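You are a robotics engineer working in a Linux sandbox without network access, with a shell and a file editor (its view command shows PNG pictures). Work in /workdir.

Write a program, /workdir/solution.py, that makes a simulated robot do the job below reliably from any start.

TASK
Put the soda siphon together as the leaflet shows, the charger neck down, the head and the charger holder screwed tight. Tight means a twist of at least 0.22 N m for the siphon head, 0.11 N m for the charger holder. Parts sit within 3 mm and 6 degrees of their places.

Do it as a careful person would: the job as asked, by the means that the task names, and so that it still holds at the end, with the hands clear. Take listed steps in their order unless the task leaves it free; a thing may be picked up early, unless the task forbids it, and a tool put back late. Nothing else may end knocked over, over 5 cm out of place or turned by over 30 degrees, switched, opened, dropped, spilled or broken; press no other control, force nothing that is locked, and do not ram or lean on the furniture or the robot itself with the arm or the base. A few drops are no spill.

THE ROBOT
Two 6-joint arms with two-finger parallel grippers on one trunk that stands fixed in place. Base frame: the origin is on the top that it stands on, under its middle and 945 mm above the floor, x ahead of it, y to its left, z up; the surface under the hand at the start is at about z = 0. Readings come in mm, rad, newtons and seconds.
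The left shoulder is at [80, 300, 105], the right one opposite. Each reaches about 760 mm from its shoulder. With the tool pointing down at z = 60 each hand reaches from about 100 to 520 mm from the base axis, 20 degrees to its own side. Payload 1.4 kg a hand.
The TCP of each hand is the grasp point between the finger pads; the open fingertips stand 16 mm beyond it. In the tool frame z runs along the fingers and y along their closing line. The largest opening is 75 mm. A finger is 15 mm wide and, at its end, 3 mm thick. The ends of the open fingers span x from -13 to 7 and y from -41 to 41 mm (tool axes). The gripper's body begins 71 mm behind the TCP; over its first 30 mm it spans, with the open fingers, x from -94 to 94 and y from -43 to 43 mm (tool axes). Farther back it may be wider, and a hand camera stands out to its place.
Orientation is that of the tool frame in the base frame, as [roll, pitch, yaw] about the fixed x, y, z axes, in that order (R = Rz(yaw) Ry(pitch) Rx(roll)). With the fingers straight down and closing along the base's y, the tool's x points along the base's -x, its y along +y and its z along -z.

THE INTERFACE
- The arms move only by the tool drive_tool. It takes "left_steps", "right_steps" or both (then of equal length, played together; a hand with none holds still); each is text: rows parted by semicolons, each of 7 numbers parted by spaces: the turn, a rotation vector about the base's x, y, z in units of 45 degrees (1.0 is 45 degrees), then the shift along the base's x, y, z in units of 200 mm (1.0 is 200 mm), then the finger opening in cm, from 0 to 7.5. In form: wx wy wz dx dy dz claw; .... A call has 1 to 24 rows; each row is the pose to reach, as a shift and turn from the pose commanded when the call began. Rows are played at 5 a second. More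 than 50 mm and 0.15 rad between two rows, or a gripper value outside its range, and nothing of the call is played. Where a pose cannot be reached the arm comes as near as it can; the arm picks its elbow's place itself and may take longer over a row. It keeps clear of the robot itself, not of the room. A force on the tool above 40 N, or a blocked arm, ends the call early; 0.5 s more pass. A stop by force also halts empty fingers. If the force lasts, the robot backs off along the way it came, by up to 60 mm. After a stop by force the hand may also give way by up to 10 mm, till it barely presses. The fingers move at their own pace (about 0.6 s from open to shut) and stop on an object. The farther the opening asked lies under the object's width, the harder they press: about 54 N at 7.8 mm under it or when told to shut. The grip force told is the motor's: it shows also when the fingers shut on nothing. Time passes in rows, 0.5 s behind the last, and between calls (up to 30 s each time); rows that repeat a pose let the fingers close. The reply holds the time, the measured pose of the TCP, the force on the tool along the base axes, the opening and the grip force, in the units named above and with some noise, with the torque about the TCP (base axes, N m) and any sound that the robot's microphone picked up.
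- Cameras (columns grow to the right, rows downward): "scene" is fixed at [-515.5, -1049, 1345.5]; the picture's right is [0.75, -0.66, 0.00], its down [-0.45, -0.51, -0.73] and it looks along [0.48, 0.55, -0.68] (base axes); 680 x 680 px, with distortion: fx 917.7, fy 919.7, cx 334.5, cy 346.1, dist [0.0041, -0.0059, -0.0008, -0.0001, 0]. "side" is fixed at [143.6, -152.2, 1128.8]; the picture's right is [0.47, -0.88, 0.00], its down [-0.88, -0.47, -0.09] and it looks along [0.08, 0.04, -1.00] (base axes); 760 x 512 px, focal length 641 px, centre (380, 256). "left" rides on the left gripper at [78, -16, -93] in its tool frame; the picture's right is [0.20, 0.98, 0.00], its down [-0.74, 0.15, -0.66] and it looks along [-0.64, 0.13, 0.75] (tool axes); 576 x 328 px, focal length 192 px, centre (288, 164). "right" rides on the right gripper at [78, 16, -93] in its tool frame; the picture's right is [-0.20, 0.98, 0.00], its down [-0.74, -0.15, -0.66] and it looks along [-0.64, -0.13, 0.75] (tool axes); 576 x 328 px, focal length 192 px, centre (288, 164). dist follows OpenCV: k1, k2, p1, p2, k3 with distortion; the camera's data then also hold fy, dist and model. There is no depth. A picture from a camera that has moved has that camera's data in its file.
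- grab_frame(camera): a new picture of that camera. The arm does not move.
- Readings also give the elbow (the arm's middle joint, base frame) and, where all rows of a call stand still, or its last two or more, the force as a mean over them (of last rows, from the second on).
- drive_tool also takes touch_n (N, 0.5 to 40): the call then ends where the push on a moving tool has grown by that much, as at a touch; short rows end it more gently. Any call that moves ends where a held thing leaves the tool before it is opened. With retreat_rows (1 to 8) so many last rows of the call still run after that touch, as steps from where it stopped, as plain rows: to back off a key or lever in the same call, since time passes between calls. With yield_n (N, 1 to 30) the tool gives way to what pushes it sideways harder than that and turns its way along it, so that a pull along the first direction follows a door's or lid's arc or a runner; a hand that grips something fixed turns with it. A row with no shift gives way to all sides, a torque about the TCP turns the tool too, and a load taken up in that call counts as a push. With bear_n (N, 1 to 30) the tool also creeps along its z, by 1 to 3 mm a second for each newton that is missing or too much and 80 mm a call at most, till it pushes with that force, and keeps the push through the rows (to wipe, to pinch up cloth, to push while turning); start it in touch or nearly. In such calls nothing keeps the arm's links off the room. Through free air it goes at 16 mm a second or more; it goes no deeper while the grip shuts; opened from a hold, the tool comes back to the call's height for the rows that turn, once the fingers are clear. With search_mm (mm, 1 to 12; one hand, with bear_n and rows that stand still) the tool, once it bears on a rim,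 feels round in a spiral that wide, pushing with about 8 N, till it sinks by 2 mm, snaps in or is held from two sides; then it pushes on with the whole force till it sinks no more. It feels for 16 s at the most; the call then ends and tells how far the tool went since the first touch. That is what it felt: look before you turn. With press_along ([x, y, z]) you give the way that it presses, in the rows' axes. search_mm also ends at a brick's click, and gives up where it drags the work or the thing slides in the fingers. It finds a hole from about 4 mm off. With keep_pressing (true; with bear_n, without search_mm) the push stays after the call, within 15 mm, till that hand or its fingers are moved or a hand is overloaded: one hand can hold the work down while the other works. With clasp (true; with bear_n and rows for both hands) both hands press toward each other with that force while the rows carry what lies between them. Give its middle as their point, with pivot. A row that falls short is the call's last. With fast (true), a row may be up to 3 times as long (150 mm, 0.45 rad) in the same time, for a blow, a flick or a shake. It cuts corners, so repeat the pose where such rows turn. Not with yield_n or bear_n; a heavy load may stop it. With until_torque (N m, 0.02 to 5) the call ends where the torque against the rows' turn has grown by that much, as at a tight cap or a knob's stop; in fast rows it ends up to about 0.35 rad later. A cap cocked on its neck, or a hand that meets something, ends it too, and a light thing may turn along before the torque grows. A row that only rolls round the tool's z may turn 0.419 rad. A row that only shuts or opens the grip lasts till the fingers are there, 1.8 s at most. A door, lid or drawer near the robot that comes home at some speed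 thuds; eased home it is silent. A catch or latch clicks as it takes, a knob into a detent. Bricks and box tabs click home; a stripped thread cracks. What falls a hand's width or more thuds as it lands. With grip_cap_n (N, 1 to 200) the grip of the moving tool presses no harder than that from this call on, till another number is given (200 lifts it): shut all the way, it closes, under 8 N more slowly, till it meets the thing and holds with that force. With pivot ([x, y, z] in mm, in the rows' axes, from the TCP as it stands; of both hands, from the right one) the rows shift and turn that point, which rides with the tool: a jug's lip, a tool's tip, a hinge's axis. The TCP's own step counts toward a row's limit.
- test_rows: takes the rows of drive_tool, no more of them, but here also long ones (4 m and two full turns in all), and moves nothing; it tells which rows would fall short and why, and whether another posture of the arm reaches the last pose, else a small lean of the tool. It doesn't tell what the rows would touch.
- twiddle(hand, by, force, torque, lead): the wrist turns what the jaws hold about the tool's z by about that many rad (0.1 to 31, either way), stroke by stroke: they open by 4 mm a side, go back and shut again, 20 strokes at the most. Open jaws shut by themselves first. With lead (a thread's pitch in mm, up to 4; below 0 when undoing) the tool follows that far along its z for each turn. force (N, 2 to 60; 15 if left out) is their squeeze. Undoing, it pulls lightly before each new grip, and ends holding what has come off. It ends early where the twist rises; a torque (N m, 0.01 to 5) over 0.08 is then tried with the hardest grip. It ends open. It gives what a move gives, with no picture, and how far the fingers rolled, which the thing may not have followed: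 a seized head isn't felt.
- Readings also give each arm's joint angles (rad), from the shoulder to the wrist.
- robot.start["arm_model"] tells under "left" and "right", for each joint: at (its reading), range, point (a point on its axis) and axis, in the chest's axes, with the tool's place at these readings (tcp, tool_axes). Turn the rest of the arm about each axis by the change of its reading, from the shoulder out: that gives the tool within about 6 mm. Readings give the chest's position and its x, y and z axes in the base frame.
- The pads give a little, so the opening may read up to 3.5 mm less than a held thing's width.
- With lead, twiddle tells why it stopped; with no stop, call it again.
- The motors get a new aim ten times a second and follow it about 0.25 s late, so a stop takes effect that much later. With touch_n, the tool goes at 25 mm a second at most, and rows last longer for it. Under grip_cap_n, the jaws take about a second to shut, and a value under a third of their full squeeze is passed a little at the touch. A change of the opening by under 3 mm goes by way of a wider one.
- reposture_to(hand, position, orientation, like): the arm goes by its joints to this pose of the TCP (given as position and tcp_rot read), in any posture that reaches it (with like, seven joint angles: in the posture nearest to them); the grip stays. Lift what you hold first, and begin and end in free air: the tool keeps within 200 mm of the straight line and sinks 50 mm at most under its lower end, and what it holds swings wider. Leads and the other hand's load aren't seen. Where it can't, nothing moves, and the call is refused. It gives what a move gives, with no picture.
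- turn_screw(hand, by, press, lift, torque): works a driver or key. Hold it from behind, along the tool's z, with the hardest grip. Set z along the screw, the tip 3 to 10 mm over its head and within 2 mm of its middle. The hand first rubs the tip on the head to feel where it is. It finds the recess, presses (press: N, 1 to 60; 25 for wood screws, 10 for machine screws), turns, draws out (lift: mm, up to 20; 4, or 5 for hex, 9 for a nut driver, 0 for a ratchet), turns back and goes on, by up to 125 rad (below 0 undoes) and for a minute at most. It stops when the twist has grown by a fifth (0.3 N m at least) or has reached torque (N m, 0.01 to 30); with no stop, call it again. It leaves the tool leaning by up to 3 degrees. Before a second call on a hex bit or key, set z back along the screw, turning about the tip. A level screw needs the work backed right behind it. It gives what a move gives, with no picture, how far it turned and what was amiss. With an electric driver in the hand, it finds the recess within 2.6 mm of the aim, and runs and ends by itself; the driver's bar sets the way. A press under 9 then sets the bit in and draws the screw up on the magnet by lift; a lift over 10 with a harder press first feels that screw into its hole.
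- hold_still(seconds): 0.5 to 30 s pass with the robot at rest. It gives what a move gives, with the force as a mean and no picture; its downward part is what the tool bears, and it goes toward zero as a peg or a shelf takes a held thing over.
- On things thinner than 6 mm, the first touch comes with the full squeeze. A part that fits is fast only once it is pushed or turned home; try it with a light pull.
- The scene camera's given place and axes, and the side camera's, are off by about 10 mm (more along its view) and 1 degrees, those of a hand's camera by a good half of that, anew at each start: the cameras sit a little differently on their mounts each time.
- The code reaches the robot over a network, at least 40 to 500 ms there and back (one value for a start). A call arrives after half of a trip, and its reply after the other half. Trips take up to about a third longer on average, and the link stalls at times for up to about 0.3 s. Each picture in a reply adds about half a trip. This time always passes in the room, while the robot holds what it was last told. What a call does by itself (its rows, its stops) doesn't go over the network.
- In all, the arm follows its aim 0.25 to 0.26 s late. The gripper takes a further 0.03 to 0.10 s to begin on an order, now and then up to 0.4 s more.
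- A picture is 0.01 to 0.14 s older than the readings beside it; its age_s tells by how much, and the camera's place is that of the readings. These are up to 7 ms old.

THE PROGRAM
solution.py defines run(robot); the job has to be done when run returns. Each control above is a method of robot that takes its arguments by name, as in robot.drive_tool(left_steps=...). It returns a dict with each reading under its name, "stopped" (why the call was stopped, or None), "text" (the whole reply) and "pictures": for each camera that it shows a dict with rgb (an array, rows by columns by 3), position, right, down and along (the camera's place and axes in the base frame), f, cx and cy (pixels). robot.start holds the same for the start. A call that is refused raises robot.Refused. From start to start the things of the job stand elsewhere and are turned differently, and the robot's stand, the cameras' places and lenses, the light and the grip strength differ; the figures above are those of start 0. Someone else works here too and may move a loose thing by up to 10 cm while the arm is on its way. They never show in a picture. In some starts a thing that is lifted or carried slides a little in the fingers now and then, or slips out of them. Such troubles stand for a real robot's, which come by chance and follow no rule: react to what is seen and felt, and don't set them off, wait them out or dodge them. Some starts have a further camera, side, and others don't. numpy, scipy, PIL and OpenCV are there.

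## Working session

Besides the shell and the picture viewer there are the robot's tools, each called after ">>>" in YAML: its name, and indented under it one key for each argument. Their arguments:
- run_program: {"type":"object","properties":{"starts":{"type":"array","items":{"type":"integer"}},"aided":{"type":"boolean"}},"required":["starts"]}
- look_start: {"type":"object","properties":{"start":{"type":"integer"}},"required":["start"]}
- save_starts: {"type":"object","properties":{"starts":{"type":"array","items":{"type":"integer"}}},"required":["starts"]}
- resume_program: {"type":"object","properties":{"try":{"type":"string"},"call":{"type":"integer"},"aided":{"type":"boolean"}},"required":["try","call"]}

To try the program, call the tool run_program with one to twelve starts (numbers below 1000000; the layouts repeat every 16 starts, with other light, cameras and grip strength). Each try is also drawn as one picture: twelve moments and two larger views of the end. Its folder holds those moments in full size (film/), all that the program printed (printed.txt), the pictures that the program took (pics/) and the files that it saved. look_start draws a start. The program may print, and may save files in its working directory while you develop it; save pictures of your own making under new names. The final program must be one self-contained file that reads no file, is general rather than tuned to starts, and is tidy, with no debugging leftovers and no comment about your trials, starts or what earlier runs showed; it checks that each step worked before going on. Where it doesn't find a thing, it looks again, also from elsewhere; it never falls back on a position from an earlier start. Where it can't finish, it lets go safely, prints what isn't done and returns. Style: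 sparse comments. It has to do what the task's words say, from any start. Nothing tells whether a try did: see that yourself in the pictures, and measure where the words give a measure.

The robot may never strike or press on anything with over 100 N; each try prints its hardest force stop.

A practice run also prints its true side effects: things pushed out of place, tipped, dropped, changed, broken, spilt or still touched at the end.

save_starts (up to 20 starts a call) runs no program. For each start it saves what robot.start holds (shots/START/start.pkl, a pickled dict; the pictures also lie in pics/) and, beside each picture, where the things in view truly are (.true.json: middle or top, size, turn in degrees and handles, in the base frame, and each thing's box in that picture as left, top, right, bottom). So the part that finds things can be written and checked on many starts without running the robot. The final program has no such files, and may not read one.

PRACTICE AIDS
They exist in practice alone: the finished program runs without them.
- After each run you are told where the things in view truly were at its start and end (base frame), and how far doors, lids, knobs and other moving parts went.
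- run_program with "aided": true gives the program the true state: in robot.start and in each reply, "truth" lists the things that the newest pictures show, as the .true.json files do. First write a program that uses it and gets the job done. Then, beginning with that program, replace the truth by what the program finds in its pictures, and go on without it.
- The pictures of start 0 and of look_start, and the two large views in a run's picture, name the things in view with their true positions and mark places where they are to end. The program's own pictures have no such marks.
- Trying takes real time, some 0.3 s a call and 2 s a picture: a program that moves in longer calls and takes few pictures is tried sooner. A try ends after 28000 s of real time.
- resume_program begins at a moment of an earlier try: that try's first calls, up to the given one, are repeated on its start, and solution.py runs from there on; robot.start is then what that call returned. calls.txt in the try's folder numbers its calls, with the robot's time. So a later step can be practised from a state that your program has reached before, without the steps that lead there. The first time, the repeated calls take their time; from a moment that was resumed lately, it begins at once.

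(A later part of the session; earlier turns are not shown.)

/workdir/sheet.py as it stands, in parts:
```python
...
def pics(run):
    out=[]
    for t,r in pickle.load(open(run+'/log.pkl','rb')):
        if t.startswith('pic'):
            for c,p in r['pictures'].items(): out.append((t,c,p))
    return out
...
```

```bash
cd /workdir && cat src/b_vision.py && cat lib0.py && cat sheet.py
```

```text
# ---------------------------------------------------------------- round parts in pictures

class Shape:
    """A solid of revolution: (radius, height) from the bottom up, the heights of its creases, its top holes."""

    def __init__(self, profile, creases=(), holes=()):
        self.profile = np.array(profile, float)
        self.creases, self.holes = tuple(creases), tuple(holes)
        self.radius, self.height = self.profile.max(0)

    def radius_at(self, z):
        heights = np.maximum.accumulate(self.profile[:, 1]) + 1e-6 * np.arange(len(self.profile))
        return np.interp(z, heights, self.profile[:, 0], left=-99, right=-99)

    def topped(self, part, z):
        """This shape with another one set into or onto it, its lower end at height z."""
        upper = part.profile + [0, z]
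        if part.profile[0, 0] > self.radius_at(z + 1):
            joint = [self.profile[self.profile[:, 1] < z], [(self.radius_at(z - 0.01), z)], upper]
        else:
            joint = [self.profile, [(part.radius_at(self.height - z - 1), self.height)],
                     upper[upper[:, 1] > self.height - 0.01]]
        profile = np.vstack(joint)
        profile = profile[np.r_[True, norm(np.diff(profile, axis=0)) > 0.05]]
        return Shape(profile, self.creases + tuple(c + z for c in part.creases), part.holes)

    def outline(self, out, up, step):
        """Visible edge points and their tangents for an eye `out` along x from the axis and `up` above the bottom."""
        P = np.vstack([[0, self.profile[0, 1]], self.profile, [0, self.height]])
        d = np.diff(P, axis=0)
        length = norm(d)
        nr, nz = d[:, 1] / length, -d[:, 0] / length
        cos = (P[:-1, 0] - nz * (up - P[:-1, 1]) / np.maximum(nr, 1e-9)) / out
        points, tangents = [np.zeros((0, 3))], [np.zeros((0, 3))]
        for k in np.flatnonzero((nr > 1e-3) & (np.abs(cos) < 1)):
            n = max(1, round(length[k] / step))
            rz = P[k] + ((np.arange(n) + 0.5) / n)[:, None] * d[k]
            for sign in (1, -1):
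                lift = np.array([[cos[k], sign * np.sqrt(1 - cos[k] ** 2), 0], UP])
                points.append(rz @ lift)
                tangents.append(np.tile(d[k] @ lift / length[k], (n, 1)))
        rings = [(*P[k], k) for k in range(1, len(P) - 1)]
        if up > self.height + 0.15 * out:
            rings += [(r, self.height, 0) for r in self.holes]
        for r, z, k in rings:
            n = max(8, int(2 * np.pi * r / step))
            a = (np.arange(n) + 0.5) * 2 * np.pi / n
            if k:
                below, above = (nr[j] * (out * np.cos(a) - r) + nz[j] * (up - z) > 0 for j in (k - 1, k))
                convex = d[k - 1, 0] * d[k, 1] > d[k - 1, 1] * d[k, 0]
                crease = any(abs(z - c) < 0.01 for c in self.creases)
                a = a[((below ^ above) & convex) | (below & above & crease)]
            points.append(r * level(a) + z * UP)
            tangents.append(level(a + np.pi / 2))
        X, T = np.vstack(points), np.vstack(tangents)
        ray = X[:, None] + unit([out, 0, up] - X)[:, None] * np.geomspace(1.5, 2.5 * self.radius + 20, 14)[:, None]
        seen = (np.hypot(ray[..., 0], ray[..., 1]) > self.radius_at(ray[..., 2]) - 0.3).all(1)
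        return X[seen], T[seen]


BOTTLE = Shape([(42, 0), (41.8, 5), (40, 9.5), (29.1, 9.7), (29, 138.4), (28.2, 145.3), (26.9, 149.9), (23.7, 156.3),
                (20.7, 160.4), (17.4, 164.7), (17.3, 178), (16.2, 180)], [9.7], [12.3])
SLEEVE = Shape([(11, 0), (11, 50.7), (15.8, 50.7), (15.7, 59)], [50.7, 59], [4.8])
RISER = Shape([(3.4, 0), (3.4, 160.8), (14.2, 160.8), (14.2, 170)])
HEAD = Shape([(22.5, 0), (22.9, 27), (22, 36), (21.1, 41.6), (18.8, 45.5), (16.5, 48.6), (12.4, 48.6), (12.5, 64)],
             [48.6], [9.2])
CHARGER = Shape([(4, 0), (4, 8), (8.8, 16), (8.8, 60), (8.1, 62.9), (6.1, 64.5)])
HOLDER = Shape([(16.2, 0), (16.3, 55), (15.6, 58.4), (14.4, 61.3), (9.8, 63.8), (4, 65)])

FINGER = np.array([(7.7, 0, 15.7), (-6.8, 0, 11.9), (-48.1, 0, -45), (7.4, 1.95, 17.35), (7.7, 7.3, -12.95),
                   (7.8, 22, -48), (8, 29, -60), (8, 0, -72), (8, 29, -72), (-60, 0, -70)])
FINGER_EDGES = [(0, 1, 3), (1, 2, 14), (3, 4, 7), (4, 5, 10)]
HOUSING = grid((-80, 12), (-60, 60), (-66, -110))


def finger_corners(opening):
    return [(FINGER + [0, opening / 2, 0]) * [1, s, 1] for s in (1, -1)]


class View:
    """One picture with its camera: `eye` is its place, the rows of R are right, down and along."""

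    def __init__(self, picture):
        self.eye = np.array(picture['position'], float)
        self.R = turn(rotvec(np.array([picture[k] for k in ('right', 'down', 'along')], float)))
        self.focal = np.array([picture['f'], picture.get('fy', picture['f'])])
        self.centre = np.array([picture['cx'], picture['cy']]) - 0.5
        self.log = np.log(np.asarray(picture['rgb'], np.float32) + 12)
        self.sharp = cv2.GaussianBlur(self.log, (0, 0), 0.7)
        soft = cv2.GaussianBlur(self.log, (0, 0), 1.1)
        gx, gy = (cv2.Sobel(soft, -1, i, 1 - i) / 8 for i in (1, 0))
        self.slopes = np.dstack([dot(gx, gx), dot(gx, gy), dot(gy, gy)])
        self.free = np.ones(self.log.shape[:2], np.float32)
        self.blockers = np.zeros((0, 4))

    def pixels(self, X):
        local = (X - self.eye) @ self.R.T
        return local[..., :2] / np.maximum(local[..., 2:], 1) * self.focal + self.centre

    def normals(self, X, T):
        d = unit(self.pixels(X + 0.01 * T) - self.pixels(X))
        return np.stack([-d[..., 1], d[..., 0]], -1)

    def cover(self, X):
        hull = cv2.convexHull(np.round(self.pixels(X)).astype(np.int32))
        cv2.fillConvexPoly(self.free, hull, 0)
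        cv2.polylines(self.free, [hull], True, 0, 4)

    @staticmethod
    def read(image, uv):
        flat = uv.reshape(len(uv), -1, 2).astype(np.float32)
        parts = [cv2.remap(image, flat[i:i + 30000], None, cv2.INTER_LINEAR) for i in range(0, len(flat), 30000)]
        return np.concatenate(parts).reshape(uv.shape[:-1] + image.shape[2:])

    def open_at(self, uv):
        inside = ((uv > 2) & (uv < np.array(self.free.shape[::-1]) - 3)).all(-1)
        return inside & (self.read(self.free, uv) > 0.99)

    def unblocked(self, X):
        ray, to = unit(X - self.eye), self.blockers[:, :3] - self.eye
        t = ray @ to.T
        hit = (dot(to, to) - t ** 2 < self.blockers[:, 3] ** 2) & (t > 0) & (t < norm(X - self.eye)[:, None])
        return ~hit.any(1)

    def edginess(self, uv, n):
        """Near 1 where the picture has a clear edge with normal n, about 0 in clutter."""
        xx, xy, yy = np.moveaxis(self.read(self.slopes, uv), -1, 0)
        a = np.abs(xx * n[..., 0] ** 2 + 2 * xy * n[..., 0] * n[..., 1] + yy * n[..., 1] ** 2)
        a, b = np.sqrt(a), np.sqrt(np.abs(xx + yy - a))
        return (a - b) / (a + b + 0.03)

    def nearest_edges(self, uv, n, reach):
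        """Offset along n to the likeliest edge within `reach` pixels, and its weight."""
        offsets = span(reach + 1, 0.5)
        line = uv[:, None] + offsets[:, None] * n[:, None]
        strip = sum(self.read(self.sharp, line + k * n[:, None, ::-1] * [1, -1]) for k in (-1, 0, 1)) / 3
        g = norm(strip[:, 2:] - strip[:, :-2])
        before, mid, after, offsets = g[:, :-2], g[:, 1:-1], g[:, 2:], offsets[2:-2]
        merit = ((mid >= before) & (mid > after)) * mid / (mid + 0.06) * np.exp(-(offsets / reach) ** 2)
        i = merit.argmax(1)
        a, b, c, merit = (v[np.arange(len(i)), i] for v in (before, mid, after, merit))
        fine = 0.25 * np.clip((a - c) / np.minimum(a - 2 * b + c, -1e-9), -1, 1)
        return offsets[i] + fine, (merit > 0) * b ** 2 / (b ** 2 + 0.04 ** 2)

    def edge_points(self, shape, p, axis, heights=(-1, 999), spacing=2.5):
        up = (self.eye - p) @ axis
        out = self.eye - p - up * axis
        R = np.array([unit(out), np.cross(axis, unit(out)), axis])
        middle = p + axis * np.clip(heights, 0, shape.height).mean()
        X, T = shape.outline(max(norm(out), 1), up, spacing * norm(middle - self.eye) / self.focal[0])
        keep = (X[:, 2] > heights[0]) & (X[:, 2] < heights[1])
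        return X[keep] @ R + p, T[keep] @ R

    def visible(self, X, T):
        keep = ((X - self.eye) @ self.R[2] > 20) & self.unblocked(X)
        if len(X):
            keep &= self.open_at(self.pixels(X))
        return X[keep], T[keep]


@dataclass
class Sight:
    """A rigid model matched to a picture: turned by R about `pivot`, then shifted."""
    pivot: np.ndarray
    shift: np.ndarray
    R: np.ndarray
    info: np.ndarray
    quality: float
    count: int
    p: np.ndarray = None
    axis: np.ndarray = None

    def moved(self, X):
        return (X - self.pivot) @ self.R.T + self.pivot + self.shift

    def at(self, z):
        return self.p + z * self.axis


def refine(view, model, sight, prior, reaches=(4, 3, 2, 2, 1.5, 1.5)):
    """Pull a model onto the picture's edges. `model(sight)` gives its edge points and tangents."""
    for reach in reaches:
        X, T = view.visible(*model(sight))
        if len(X) < 10:
            sight.quality = 0
            break
        n, local = view.normals(X, T), (X - view.eye) @ view.R.T
        offset, weight = view.nearest_edges(view.pixels(X), n, reach)
        g = n * view.focal / local[:, 2:]
        g = np.c_[g, -dot(g, local[:, :2]) / local[:, 2]] @ view.R
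        A = np.c_[g, np.cross(X - sight.pivot - sight.shift, g)]
        state, step = np.r_[sight.shift, rotvec(sight.R)], np.zeros(6)
        for _ in range(5):
            miss = offset - A @ step
            w = weight / (1 + (miss / (0.25 * reach + 0.1)) ** 2) ** 2 * min(3, 300 / len(X))
            sight.info = A.T @ (A * w[:, None])
            step = np.linalg.solve(sight.info + prior, A.T @ (w * offset) - prior @ state)
        sight.shift, sight.R = sight.shift + step[:3], turn(step[3:]) @ sight.R
        sight.quality, sight.count = float(np.mean(weight * np.exp(-(miss / 0.7) ** 2))), len(X)
    return sight


def match(view, model, pivot, doubt, lean_doubt, tries=3):
    """Search round a model's expected pose, which is uncertain by `doubt` mm and `lean_doubt` rad."""
    def fresh(shift=np.zeros(3), R=np.eye(3)):
        return Sight(pivot, shift, R, np.zeros((6, 6)), 0.0, 0)

    X, T = model(fresh())
    keep = view.unblocked(X)
    X, T = X[keep], T[keep]
    ray, depth = unit(pivot - view.eye), (pivot - view.eye) @ view.R[2]
    if len(X) < 10 or depth < 30:
        return fresh()
    X, T = X[::len(X) // 120 + 1], T[::len(X) // 120 + 1]
    n, pixel = view.normals(X, T), depth / view.focal[0]
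    size = max(np.ptp(view.pixels(X), axis=0).max() / 2, 5)
    slides = grid(*[span(2.5 * doubt / pixel, 1.5)] * 2)
    found = []
    for deeper in span(2 * doubt, 2.0 / size * depth)[:, None] * ray:
        for roll in span(2 * lean_doubt, 3.0 / size):
            R = turn(roll * ray)
            uv = view.pixels((X - pivot) @ R.T + pivot + deeper) + slides[:, None]
            free = view.open_at(uv)
            score = (view.edginess(uv, n) * free).sum(1) / (free.sum(1) + 0.1 * len(X) + 5)
            shifts = deeper + slides @ view.R[:2] * (depth + deeper @ view.R[2]) / view.focal[0]
            score -= 0.01 * (dot(shifts, shifts) / doubt ** 2 + (roll / lean_doubt) ** 2)
            found += [(score[i], shifts[i], R) for i in np.argsort(-score)[:8]]
    prior = np.diag([doubt ** -2.0] * 3 + [lean_doubt ** -2.0] * 3)
    starts, sights = [], []
    for _, shift, R in sorted(found, key=lambda f: -f[0]):
        if len(starts) < tries and all(norm(across(shift - s, ray)) > 2.5 * pixel or norm(shift - s) > 3 / size * depth
                                       for s in starts):
            starts.append(shift)
            sights.append(refine(view, model, fresh(shift, R), prior))
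    return max(sights, key=lambda s: s.quality * s.count / (s.count + 15) - 0.005 * dot(s.shift, s.shift) / doubt ** 2)


def find_round(view, shape, p, axis, doubt, lean_doubt, heights=(-1, 999)):
    def model(sight):
        return view.edge_points(shape, sight.moved(p), sight.R @ axis, heights)

    X, _ = view.visible(*view.edge_points(shape, p, axis, heights))
    pivot = p + axis * (np.mean((X - p) @ axis) if len(X) else shape.height / 2)
    sight = match(view, model, pivot, doubt, lean_doubt)
    sight.p, sight.axis = sight.moved(p), sight.R @ axis
    return sight


def finger_outline(opening):
    X, T = [], []
    for corners in finger_corners(opening):
        for a, b, n in FINGER_EDGES:
            X.append(corners[a] + np.linspace(0.12, 0.88, n)[:, None] * (corners[b] - corners[a]))
            T.append(np.tile(unit(corners[b] - corners[a]), (n, 1)))
    return np.vstack(X), np.vstack(T)


def find_fingers(view):
    """Match the open fingers in a view whose camera is given in tool axes."""
    X, T = finger_outline(FULL_OPEN)
    shifts = grid(span(11, 1), span(11, 1), span(22, 2)) @ view.R
    score = view.edginess(view.pixels(X + shifts[:, None]), view.normals(X, T)).mean(1)
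    sight = Sight(view.eye, shifts[score.argmax()], np.eye(3), np.zeros((6, 6)), 0.0, 0)
    prior = np.diag([8.0 ** -2] * 3 + [(0.5 * DEG) ** -2] * 3)
    return refine(view, lambda s: (s.moved(X), T @ s.R.T), sight, prior)


import pickle, time
np.set_printoptions(precision=2,suppress=True,linewidth=160)
class Bot:
    def __init__(s,robot):
        s.r=robot; s.last=robot.start; s.log=[]; s.claw={h:robot.start[h+'_gripper_width']/10 for h in('left','right')}; s.truth={}
        s.note(robot.start,'start')
    def note(s,rep,tag):
        for t in rep.get('truth',[]) if isinstance(rep.get('truth'),list) else rep.get('truth',{}).get('things',[]): s.truth[t['name']]=t
        if 'left_position' in rep: s.last=rep
        s.log.append((tag,rep)); return rep
    def pose(s,h): return np.array(s.last[h+'_position'],float),rpy(s.last[h+'_tcp_rot'])
    def rows(s,h,dp,w,claw=None,step=40,ang=.12,hold=0):
        if claw is not None: s.claw[h]=claw
        n=max(1,int(np.ceil(max(np.linalg.norm(dp)/step,np.linalg.norm(w)/ang))))
        return [np.r_[np.array(w)*min(k,n)/n/(np.pi/4),np.array(dp)*min(k,n)/n/200,min(7.5,s.claw[h])] for k in range(1,n+1+hold)]
    def drive(s,tag='drive',**kw):
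        for k in('left_steps','right_steps'):
            if k in kw: kw[k]='; '.join(' '.join(f'{x:.5f}' for x in r) for r in kw[k])
        return s.note(s.r.drive_tool(**kw),tag)
    def rel(s,h,dp,w=(0,0,0),claw=None,step=40,ang=.12,hold=0,**kw):
        return s.drive(**{h+'_steps':s.rows(h,dp,w,claw,step,ang,hold)},**kw)
    def go(s,h,p,R,n=1,**kw):
        for i in range(n):
            p0,R0=s.pose(h); rep=s.rel(h,np.array(p)-p0,logr(R@R0.T),**kw)
            p0,R0=s.pose(h); print(h,'go',np.array(p),'err',p0-p,np.degrees(logr(R0@R.T)),rep['stopped'],'F',rep[h+'_force'])
        return rep
    def pic(s,c,tag=''): return s.note(s.r.grab_frame(camera=c),'pic '+tag)
    def at(s,n): return np.array(s.truth[n]['centre'],float)
    def save(s): pickle.dump(s.log,open('log.pkl','wb'))
BASE={'left':np.array([60,300.]),'right':np.array([60,-300.])}
def azim(h,p): d=np.array(p[:2])-BASE[h]; return np.arctan2(d[1],d[0])
D=np.radians
import sys,pickle,cv2,numpy as np
def sheet(ims,out,cols=3,scale=1):
    H=max(i.shape[0] for i in ims);W=max(i.shape[1] for i in ims)
    ims=[cv2.copyMakeBorder(i,0,H-i.shape[0],0,W-i.shape[1],0) for i in ims]
    while len(ims)%cols: ims.append(np.zeros_like(ims[0]))
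    S=np.vstack([np.hstack(ims[i:i+cols]) for i in range(0,len(ims),cols)])
    if scale!=1: S=cv2.resize(S,None,fx=scale,fy=scale,interpolation=cv2.INTER_CUBIC if scale>1 else cv2.INTER_AREA)
    cv2.imwrite(out,S)
def pics(run):
    out=[]
    for t,r in pickle.load(open(run+'/log.pkl','rb')):
        if t.startswith('pic'):
            for c,p in r['pictures'].items(): out.append((t,c,p))
    return out
def show(p,c,label='',gamma=.7):
    im=p['rgb'][:,:,::-1]
    if c in('left','right'): im=im[::-1,::-1]
    im=(255*(im/255.)**gamma).astype(np.uint8).copy()
    cv2.putText(im,label,(4,14),0,.45,(0,255,255),1); return im
if __name__=='__main__':
    P=pics(sys.argv[1]); idx=eval(sys.argv[2]) if len(sys.argv)>2 else range(len(P))
    sheet([show(P[i][2],P[i][1],f'{i} {P[i][1]} {P[i][0][4:]}') for i in idx],'v/a.png',int(sys.argv[3]) if len(sys.argv)>3 else 3)
```

View /workdir/start0/pics/000_scene.png

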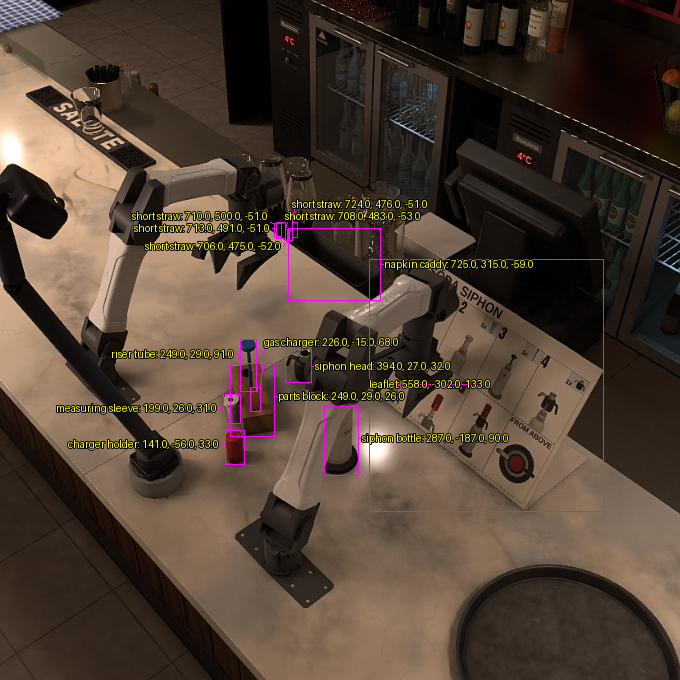

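```bash
cd /workdir && cat t3.py t8.py t9.py t11.py e3.py; ls start0/pics shots/0 shots/0/pics; cat shots/0/pics/*scene*.true.json | head -c 2500
```

```text
from vis0 import *
from sheet import sheet
import pickle,sys
np.set_printoptions(precision=2,suppress=True,linewidth=160)
NM={'siphon bottle':'bottle','measuring sleeve':'sleeve','riser tube':'riser','gas charger':'charger','siphon head':'head','charger holder':'holder'}
def load(run):
    L=pickle.load(open(run+'/log.pkl','rb')); out=[]; T={}
    for t,r in L:
        for th in r.get('truth',[]):
            if th['name'] in NM: T[NM[th['name']]]=np.r_[th['centre'][:2],th['foot_top_z'][0]]
        if 'left_position' in r: last=r
        if t.startswith('pic'):
            for c,p in r['pictures'].items():
                if c in('left','right'): out.append(dict(tag=t,h=c,v=View(p),q=np.array(last[c+'_joint angles'])[J],p=np.array(last[c+'_position']),R=rpy(last[c+'_tcp_rot']),T=dict(T),rep=last))
    return out,L[0][1]
def coarse(v,objs):
    O=[outline(v,sh,v.R,v.R@(pos-v.C),4) for sh,pos,*z in objs]
    Xc=np.vstack([o[1] for o in O]); n=np.vstack([o[3] for o in O]); best=(-1,)
    g=np.arange(-20,21,1.5); du=np.stack(np.meshgrid(g,g),-1).reshape(-1,2)
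    Rc,C=v.R,v.C; w=np.zeros(3); t=np.zeros(3)
    for it in range(3):
      for i,vals in ((5,np.radians(np.arange(-5,5.1,1))),(0,np.arange(-15,16,5)),(1,np.arange(-15,16,5)),(2,np.arange(-15,16,5))):
        x0=best[1].copy() if len(best)>1 else np.zeros(6)
        for a in vals:
            x=x0.copy(); x[i]=a; Y=Xc@rotv(x[3:]).T+x[:3]
            if it or i!=5:
                gg=np.arange(-6,6.1,1.5); d2=np.stack(np.meshgrid(gg,gg),-1).reshape(-1,2)
            else: d2=du
            s=score(v,v.pix(Y),n,d2); j=s.argmax(); x[3]-=d2[j,1]/v.f[0]*.8; x[4]+=d2[j,0]/v.f[0]*.8
            if s[j]>best[0]: best=(s[j],x)
    x=best[1]; Rc=rotv(x[3:])@v.R
    return Rc,v.C-Rc.T@x[:3]
if __name__=='__main__':
    D,st=load(sys.argv[1]); ims=[]
    for i,d in enumerate(D):
        v=d['v']; objs=[(SH[n],p)+(({'riser':46,'charger':16}[n],) if n in('riser','charger') else ()) for n,p in d['T'].items()]
        Rc,C=coarse(v,objs); Rc,C,H,q,n=fitcam(v,objs,Rc,C,ws=(5,4,3,3,2,2,1.5,1.5))
        print(i,d['tag'],'dC',C-v.C,'rot(tool)',np.degrees(d['R'].T@logr(Rc.T@v.R)),round(q,2),n)
        ims.append(draw(v,objs,Rc,C)[::-1,::-1]); d['fit']=(Rc,C,H,q,n)
    sheet([ims[i] for i in [1,2,4,7,11,12,15,16,17,20,21,13]],'v/a.png')
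    pickle.dump([d['fit'] for d in D],open(sys.argv[1]+'/fit.pkl','wb'))
from t4 import *
import vis0
R0={'left':Rot.from_matrix([[.2031,.9792,0],[-.7385,.153,-.6567],[-.643,.1334,.7542]]).as_matrix()}
C0={'left':np.array([77.9,-15.7,-93.1]),'right':np.array([77.9,15.7,-93.1])}
R0['right']=np.diag([-1,1,1])@R0['left']@np.diag([1,-1,1])
V,MX=pickle.load(open('fing.pkl','rb'))
def mask(v,h,x,w=75):
    m=np.zeros((v.H,v.W),np.uint8)
    F=np.vstack([V,[[8,29,-60],[8,0,-72],[8,29,-72],[-60,0,-70]]])
    for P in [F*[1,sg,1]+[0,sg*w/2,0] for sg in(1,-1)]+[np.array([[x_,y,z] for x_ in(-80,12) for y in(-60,60) for z in(-66,-110)])]:
        cv2.fillConvexPoly(m,cv2.convexHull(np.round(v.pix((P-C0[h]-x[:3])@(R0[h]@rotv(x[3:])).T)).astype(np.int32)),1)
    return cv2.dilate(m,np.ones((5,5)))>0
def hidden(Xw,C,T,me):
    hid=np.zeros(len(Xw),bool)
    for n,p in T.items():
        if n==me: continue
        d=Xw-C; t=((p-C)[:2]@d[:,:2].T)/(d[:,:2]**2).sum(1); Q=C+t[:,None]*d-p; pr=SH[n].prof
        hid|=(t>0)&(t<1)&(np.hypot(Q[:,0],Q[:,1])<np.interp(Q[:,2],pr[:,1],pr[:,0],left=-9,right=-9)+3)
    return hid
if __name__=='__main__':
  SH['bottle']=Shape([(42,0),(42,7),(39.5,9.5),(28.5,9.5),(28.5,80),(28.5,138),(28,145),(26.5,151),(24.5,156),(21.5,161),(17.5,165),(17.5,179),(16.5,180)],[1,3],[12.5])
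  SH['holder']=Shape([(16.7,0),(16.7,55),(16,58.5),(14,61.5),(10,64),(4,65)])
  SH['head']=Shape([(23.5,0),(23.5,27),(22.5,27.5),(22.5,36),(21.5,42),(19.5,46),(16.5,48.5),(13,48.5),(13,64)],[7],[10])
  SH['charger']=Shape([(4,0),(4,8),(9,16),(9,60),(8,63),(6,64.5)])
  D=[]
  for run,mk in(('004_start9','005_start9'),('005_start9',)*2,('005_start25',)*2,('005_start4',)*2,('005_start15',)*2):
    for d in load('runs/'+run)[0]:
        x=MX[mk,d['h']]; v=d['v']; d['run']=mk; d['m']=mask(v,d['h'],x)
        v.C=d['p']+d['R']@(C0[d['h']]+x[:3]); v.R=R0[d['h']]@rotv(x[3:])@d['R'].T
        d['Rc'],d['C']=staged(d,26); D.append(d)
  names=list(SH); off0={}; n=0
  for k in names: off0[k]=n; n+=2*len(SH[k].prof)+len(SH[k].holes)
  NP=n; P0=np.concatenate([np.r_[SH[k].prof.ravel(),SH[k].holes] for k in names]); P=P0.copy()
  sig=np.full(NP,1.5)
  for k in names:
      o=off0[k]; m=len(SH[k].prof); sig[o+1]=.01; sig[o+2*m-1]=.3
  sig[off0['bottle']]=.1
  for w in(4,3,3,2,2,1.5,1.5,1.5,1.5):
    for d in D:
        v=d['v'];Rc,C=d['Rc'],d['C'];A=[np.zeros((1,6))];B=[np.zeros((1,NP))];b=[[0]];W=[[0]]
        for k,pos in d['T'].items():
            sh=SH[k]; X,Xc,uv,nn,K=outline(v,sh,Rc,Rc@(pos-C),2); iu=np.round(uv).astype(int)
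            m=(X[:,2]>ZM.get(k,-1))&~d['m'][iu[:,1],iu[:,0]]&~hidden(X+pos,C,d['T'],k)
            if m.sum()<3: continue
            X,Xc,uv,nn,K=X[m],Xc[m],uv[m],nn[m],K[m]
            off,wt=edges(v,uv,nn,w); g=np.c_[nn*v.f/Xc[:,2:],-(nn*v.f*Xc[:,:2]).sum(1)/Xc[:,2]**2]; gw=g@Rc
            r=np.hypot(X[:,0],X[:,1]); gr=(gw[:,:2]*X[:,:2]).sum(1)/r; gz=gw[:,2]; Bp=np.zeros((len(X),NP)); o=off0[k]
            for i,kk in enumerate(K):
                if kk>=100: Bp[i,o+2*len(sh.prof)+int(kk-100)]=gr[i]; Bp[i,o+2*len(sh.prof)-1]=gz[i]
                elif kk==int(kk): Bp[i,o+2*int(kk)]=gr[i]; Bp[i,o+2*int(kk)+1]=gz[i]
                else:
                    a=int(kk-.5); e=sh.prof[a+1]-sh.prof[a]; t=(np.r_[r[i],X[i,2]]-sh.prof[a])@e/(e@e)
                    Bp[i,o+2*a:o+2*a+4]=np.r_[gr[i]*(1-t),gz[i]*(1-t),gr[i]*t,gz[i]*t]
            A.append(np.c_[g,np.cross(Xc,g)]);B.append(Bp);b.append(off);W.append(wt)
        d['A'],d['B'],d['b'],d['W']=np.vstack(A),np.vstack(B),np.concatenate(b),np.concatenate(W); d['d']=np.zeros(6)
    dP=np.zeros(NP); Pc=np.diag([15.**-2]*3+[.05**-2]*3)*2
    for it in range(5):
        Hs=np.diag(4/sig**2); gs=-4*(P-P0)/sig**2
        for d in D:
            r=d['b']-d['A']@d['d']-d['B']@dP; ww=d['W']/(1+(r/(.25*w))**2)**2; d['ql']=(d['W']*(np.abs(r)<.6)).mean()
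            x=np.r_[d['Rc']@(d['v'].C-d['C']),logr(d['Rc']@d['v'].R.T)]
            d['H']=d['A'].T@(d['A']*ww[:,None]); Hi=np.linalg.inv(d['H']+Pc); E=d['A'].T@(d['B']*ww[:,None]); ga=d['A'].T@(ww*d['b'])-Pc@x
            if w<3.5 and d['ql']>.4: Hs+=d['B'].T@(d['B']*ww[:,None])-E.T@Hi@E; gs+=d['B'].T@(ww*d['b'])-E.T@Hi@ga
            d['s']=(Hi,E,ga)
        dP=np.linalg.solve(Hs,gs)
        for d in D: Hi,E,ga=d['s']; d['d']=Hi@(ga-E@dP)
    P=P+dP
    for k in names:
        o=off0[k]; m=len(SH[k].prof); SH[k].prof=P[o:o+2*m].reshape(-1,2).copy(); SH[k].holes=list(P[o+2*m:o+2*m+len(SH[k].holes)]); SH[k].h=SH[k].prof[-1,1]
    for d in D: d['Rc']=rotv(d['d'][3:])@d['Rc']; d['C']=d['C']-d['Rc'].T@d['d'][:3]
  for k in names: print(k,[tuple(float(round(x,1)) for x in p) for p in SH[k].prof],np.round(SH[k].holes,1))
  print(np.sort([round(d['ql'],2) for d in D]))
  pickle.dump(([{k:d[k] for k in('tag','h','q','p','R','run','Rc','C','H','rep','ql')}|{'Cn':d['v'].C,'Rn':d['v'].R} for d in D],SH),open('ba.pkl','wb'))
from t3 import *
from scipy.optimize import least_squares
D,_=pickle.load(open('ba.pkl','rb'))
d0=pickle.load(open('shots/0/start.pkl','rb'))
ch={h:Chain(d0['arm_model'][h],np.array(d0['chest position'])) for h in('left','right')}
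def grav(c,q):
    p,R,P,A=c.fk(q,True); M=[(1,(P[1]+P[2])/2,1.2),(2,(P[2]+P[3])/2,1.0),(3,P[4],.4),(4,P[5],.4),(5,p-R[:,2]*100-R[:,0]*35,.7)]
    return np.array([sum(np.cross(x-P[i],[0,0,-9.81*m])@A[i] for k,x,m in M if k>=i)/1000 for i in range(6)])
G={}
for d in D:
    if d['ql']>.55: d['g']=grav(ch[d['h']],d['q']); G.setdefault((d['run'],d['h']),[]).append(d)
def resid(d,x,sag):
    c=ch[d['h']]; p0,R0=c.fk(d['q']); p,R=c.fk(d['q']+x[:6]+sag*d['g'])
    Ct=d['R'].T@(d['Cn']-d['p']); Rt=d['Rn']@d['R']
    C=p+R@(Ct+x[6:9]); Rc=rotv(x[9:12])@Rt@R.T
    return np.r_[d['Rc']@(d['C']-C),logr(Rc@d['Rc'].T)]
for d in D:
    S=np.linalg.inv(d['H']*2+np.eye(6)*1e-6)+np.diag([.7]*3+[.003]*3)**2; d['L']=np.linalg.cholesky(np.linalg.inv(S)).T
for mode in('none','offs','offs+sag','offs+sag+mount'):
  print(mode)
  for k,ds in G.items():
    sg=np.r_[[.03 if 'offs' in mode else 1e-6]*6,[5 if 'mount' in mode else .5]*3,[.02 if 'mount' in mode else .003]*3,[.02 if 'sag' in mode else 1e-7]*6]
    f=lambda x:np.concatenate([d['L']@resid(d,x,x[12:]) for d in ds]+[x/sg])
    s=least_squares(f,np.zeros(18),x_scale=sg,loss='soft_l1'); x=s.x
    r=np.array([np.linalg.norm(d['L']@resid(d,x,x[12:])) for d in ds])
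    print(k,len(ds),'med %.1f max %.1f'%(np.median(r),r.max()),*([np.degrees(x[:6])] if 'offs' in mode else []),*([np.degrees(x[13:])] if 'sag' in mode else []),*([x[6:9],np.degrees(x[9:12])] if 'mount' in mode else []))
import pickle,time
exec(open('src/a_geom.py').read()+open('src/b_vision.py').read())
np.set_printoptions(precision=2,suppress=True,linewidth=160)
J=[0,1,3,4,5,6]
L=pickle.load(open('runs/005_start9/log.pkl','rb')); e=[]
for t,r in L:
    if 'left_position' in r:
        for h,s in(('left',1),('right',-1)):
            q=np.array(r[h+'_joint angles'])[J]; p,R=forward(q,s); Rr=Rotation.from_euler('xyz',r[h+'_tcp_rot']).as_matrix()
            e.append(np.r_[p-r[h+'_position'],rotvec(R@Rr.T)/DEG,(inverse(p,R,s)[0]-q).max()])
print(np.abs(e).max(0),np.std(e,0),np.mean(e,0))
V,MX=pickle.load(open('fing.pkl','rb'))
for s in range(0,16,2):
    st=pickle.load(open(f'shots/{s}/start.pkl','rb'))
    for h in('left','right'):
        v=View(st['pictures'][h]); Rr=Rotation.from_euler('xyz',st[h+'_tcp_rot']).as_matrix()
        v.eye=Rr.T@(v.eye-st[h+'_position']); v.R=v.R@Rr; t0=time.time(); f=find_fingers(v)
        print(s,h,round(f.quality,2),-f.shift,MX.get((s,h),np.zeros(3))[:3],round(time.time()-t0,2))
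def run(robot):
    b=Bot(robot)
    for h in('left','right'):
        p,R=b.pose(h); b.go(h,[p[0],p[1],215],tool(0,D(25)))
    home={'left':([280,330,300],tool(0,D(45))),'right':([280,-330,300],tool(0,D(45)))}
    for h in home: b.go(h,*home[h])
    def view(h,name,z,tilt,back,daz=0,roll=0):
        p=b.at(name); p[2]=z; R=tool(azim(h,p)+D(daz),D(tilt),D(roll))
        b.go(h,p-back*R[:,2],R); b.pic(h,f'{name} {z} {tilt} {back} {daz}')
    for h,sg in(('left',1),('right',-1)):
        b.go(h,[300,sg*450,260],tool(sg*.6,D(30)))
        b.go(h,[200,sg*520,80],tool(sg*1.0,D(-10)))
        for c in(7.5,5,3,1,0):
            b.rel(h,[0,0,0],claw=c,hold=4); b.note(robot.grab_frame(camera=h),f'fing {c}')
        b.rel(h,[0,0,0],claw=7.5,hold=4)
        b.go(h,[300,sg*450,260],tool(sg*.6,D(30)))
        b.go(h,*home[h])
        for z,t,bk,da in[(230,25,0,0),(220,25,50,40),(220,25,50,-40),(230,45,30,-45),(230,45,30,0),(230,45,30,45),(330,50,60,0),(200,30,130,0),(160,40,130,0),(180,55,120,0),(200,20,50,0)]:
            view(h,'siphon bottle',z,t,bk,da)
        b.go(h,*home[h])
    b.save()
shots/0:
pics
start.pkl

shots/0/pics:
000_left.json
000_left.png
000_left.true.json
000_right.json
000_right.png
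000_right.true.json
000_scene.json
000_scene.png
000_scene.true.json
000_side.json
000_side.png
000_side.true.json

start0/pics:
000_left.json
000_left.png
000_right.json
000_right.png
000_scene.json
000_scene.png
000_side.json
000_side.png
{"time_s": 0.0, "things": [{"name": "siphon bottle", "centre": [287.0, -187.0, 90.0], "size": [84.0, 84.0, 180.0], "yaw": 32.0, "tilt": 0, "foot_top_z": [0.0, 180.0], "box": [324, 406, 358, 475]}, {"name": "measuring sleeve", "centre": [199.0, 26.0, 31.0], "size": [32.0, 32.0, 59.0], "yaw": -115.0, "tilt": 4, "foot_top_z": [0.0, 61.0], "box": [223, 394, 240, 423]}, {"name": "riser tube", "centre": [249.0, 29.0, 91.0], "size": [29.0, 29.0, 170.0], "yaw": -118.0, "tilt": 0, "foot_top_z": [6.0, 176.0], "box": [240, 339, 256, 391]}, {"name": "gas charger", "centre": [226.0, -15.0, 68.0], "size": [18.0, 18.0, 64.0], "yaw": -118.0, "tilt": 0, "foot_top_z": [36.0, 101.0], "box": [250, 387, 260, 411]}, {"name": "siphon head", "centre": [394.0, 27.0, 32.0], "size": [106.0, 47.0, 64.0], "yaw": 107.0, "tilt": 0, "foot_top_z": [0.0, 64.0], "box": [285, 349, 311, 382]}, {"name": "charger holder", "centre": [141.0, -56.0, 33.0], "size": [34.0, 34.0, 65.0], "yaw": 86.0, "tilt": 0, "foot_top_z": [0.0, 65.0], "box": [225, 430, 244, 464]}, {"name": "leaflet", "centre": [558.0, -302.0, 133.0], "size": [420.0, 193.0, 265.0], "yaw": -91.0, "tilt": 0, "foot_top_z": [0.0, 265.0], "box": [369, 259, 603, 511]}, {"name": "parts block", "centre": [249.0, 29.0, 26.0], "size": [150.0, 60.0, 52.0], "yaw": -118.0, "tilt": 0, "foot_top_z": [0.0, 52.0], "box": [230, 363, 274, 436]}, {"name": "napkin caddy", "centre": [725.0, 315.0, -59.0], "size": [260.0, 85.0, 108.0], "yaw": -90.0, "tilt": 0, "foot_top_z": [-113.0, -5.0], "box": [288, 228, 380, 300]}, {"name": "short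 straw", "centre": [706.0, 475.0, -52.0], "size": [7.0, 7.0, 118.0], "yaw": -75.0, "tilt": 19, "foot_top_z": [-109.0, 5.0], "box": [287, 230, 292, 240]}, {"name": "short straw", "centre": [708.0, 483.0, -53.0], "size": [7.0, 7.0, 118.0], "yaw": -73.0, "tilt": 21, "foot_top_z": [-110.0, 4.0], "box": [285, 229, 289, 240]}, {"name": "short straw", "centre": [713.0, 491.0, -51.0], "size": [7.0, 7.0, 118.0], "yaw": -62.0, "tilt": 16, "foot_top_z": [-109.0, 7.0], "box": [276, 222, 285, 238]}, {"name": "short straw", "centre": [724.0, 476.0, -51.0], "size": [7.0, 7.0, 118.0], "yaw": -82.0, "tilt": 13, "foot_top_z": [-109.0, 8.0], "box": [292, 222, 297, 237]}, {"name": "short straw", "centre": [710.0, 500.0, -51.0], "size": [7.0, 7.0, 118.0], "yaw": -52.0, "tilt": 16, "foot_top_z": [-109.0, 7.0], "box": [274, 223, 281, 236]}]}
```

```bash
cd /workdir && python3 -c "
from sheet import *
P=pics('runs/004_start9')
for i,(t,c,p) in enumerate(P): print(i,c,t)
" && python3 sheet.py runs/004_start9 "[1,2,4,7,11,12,15,16,17,20,21,13]"
```

```text
0 left pic siphon bottle 250 50 0 0
1 left pic siphon bottle 220 30 0 0
2 left pic siphon bottle 200 45 20 0
3 left pic riser tube 210 45 30 0
4 left pic riser tube 165 50 40 0
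5 left pic measuring sleeve 200 20 0 0
6 left pic measuring sleeve 100 20 0 0
7 left pic measuring sleeve 50 30 40 0
8 left pic measuring sleeve 50 40 10 0
9 left pic measuring sleeve 200 20 0 0
10 right pic siphon bottle 260 45 0 0
11 right pic siphon bottle 200 45 20 0
12 right pic siphon bottle 150 50 70 0
13 right pic siphon bottle 150 30 120 0
14 right pic siphon head 200 20 0 0
15 right pic siphon head 110 10 0 0
16 right pic siphon head 100 30 0 -40
17 right pic siphon head 40 45 60 -40
18 right pic siphon head 200 20 0 0
19 right pic charger holder 160 20 0 0
20 right pic charger holder 50 45 40 0
21 right pic charger holder 50 45 0 0
22 right pic charger holder 200 45 0 0
23 scene pic 
24 side pic 
```

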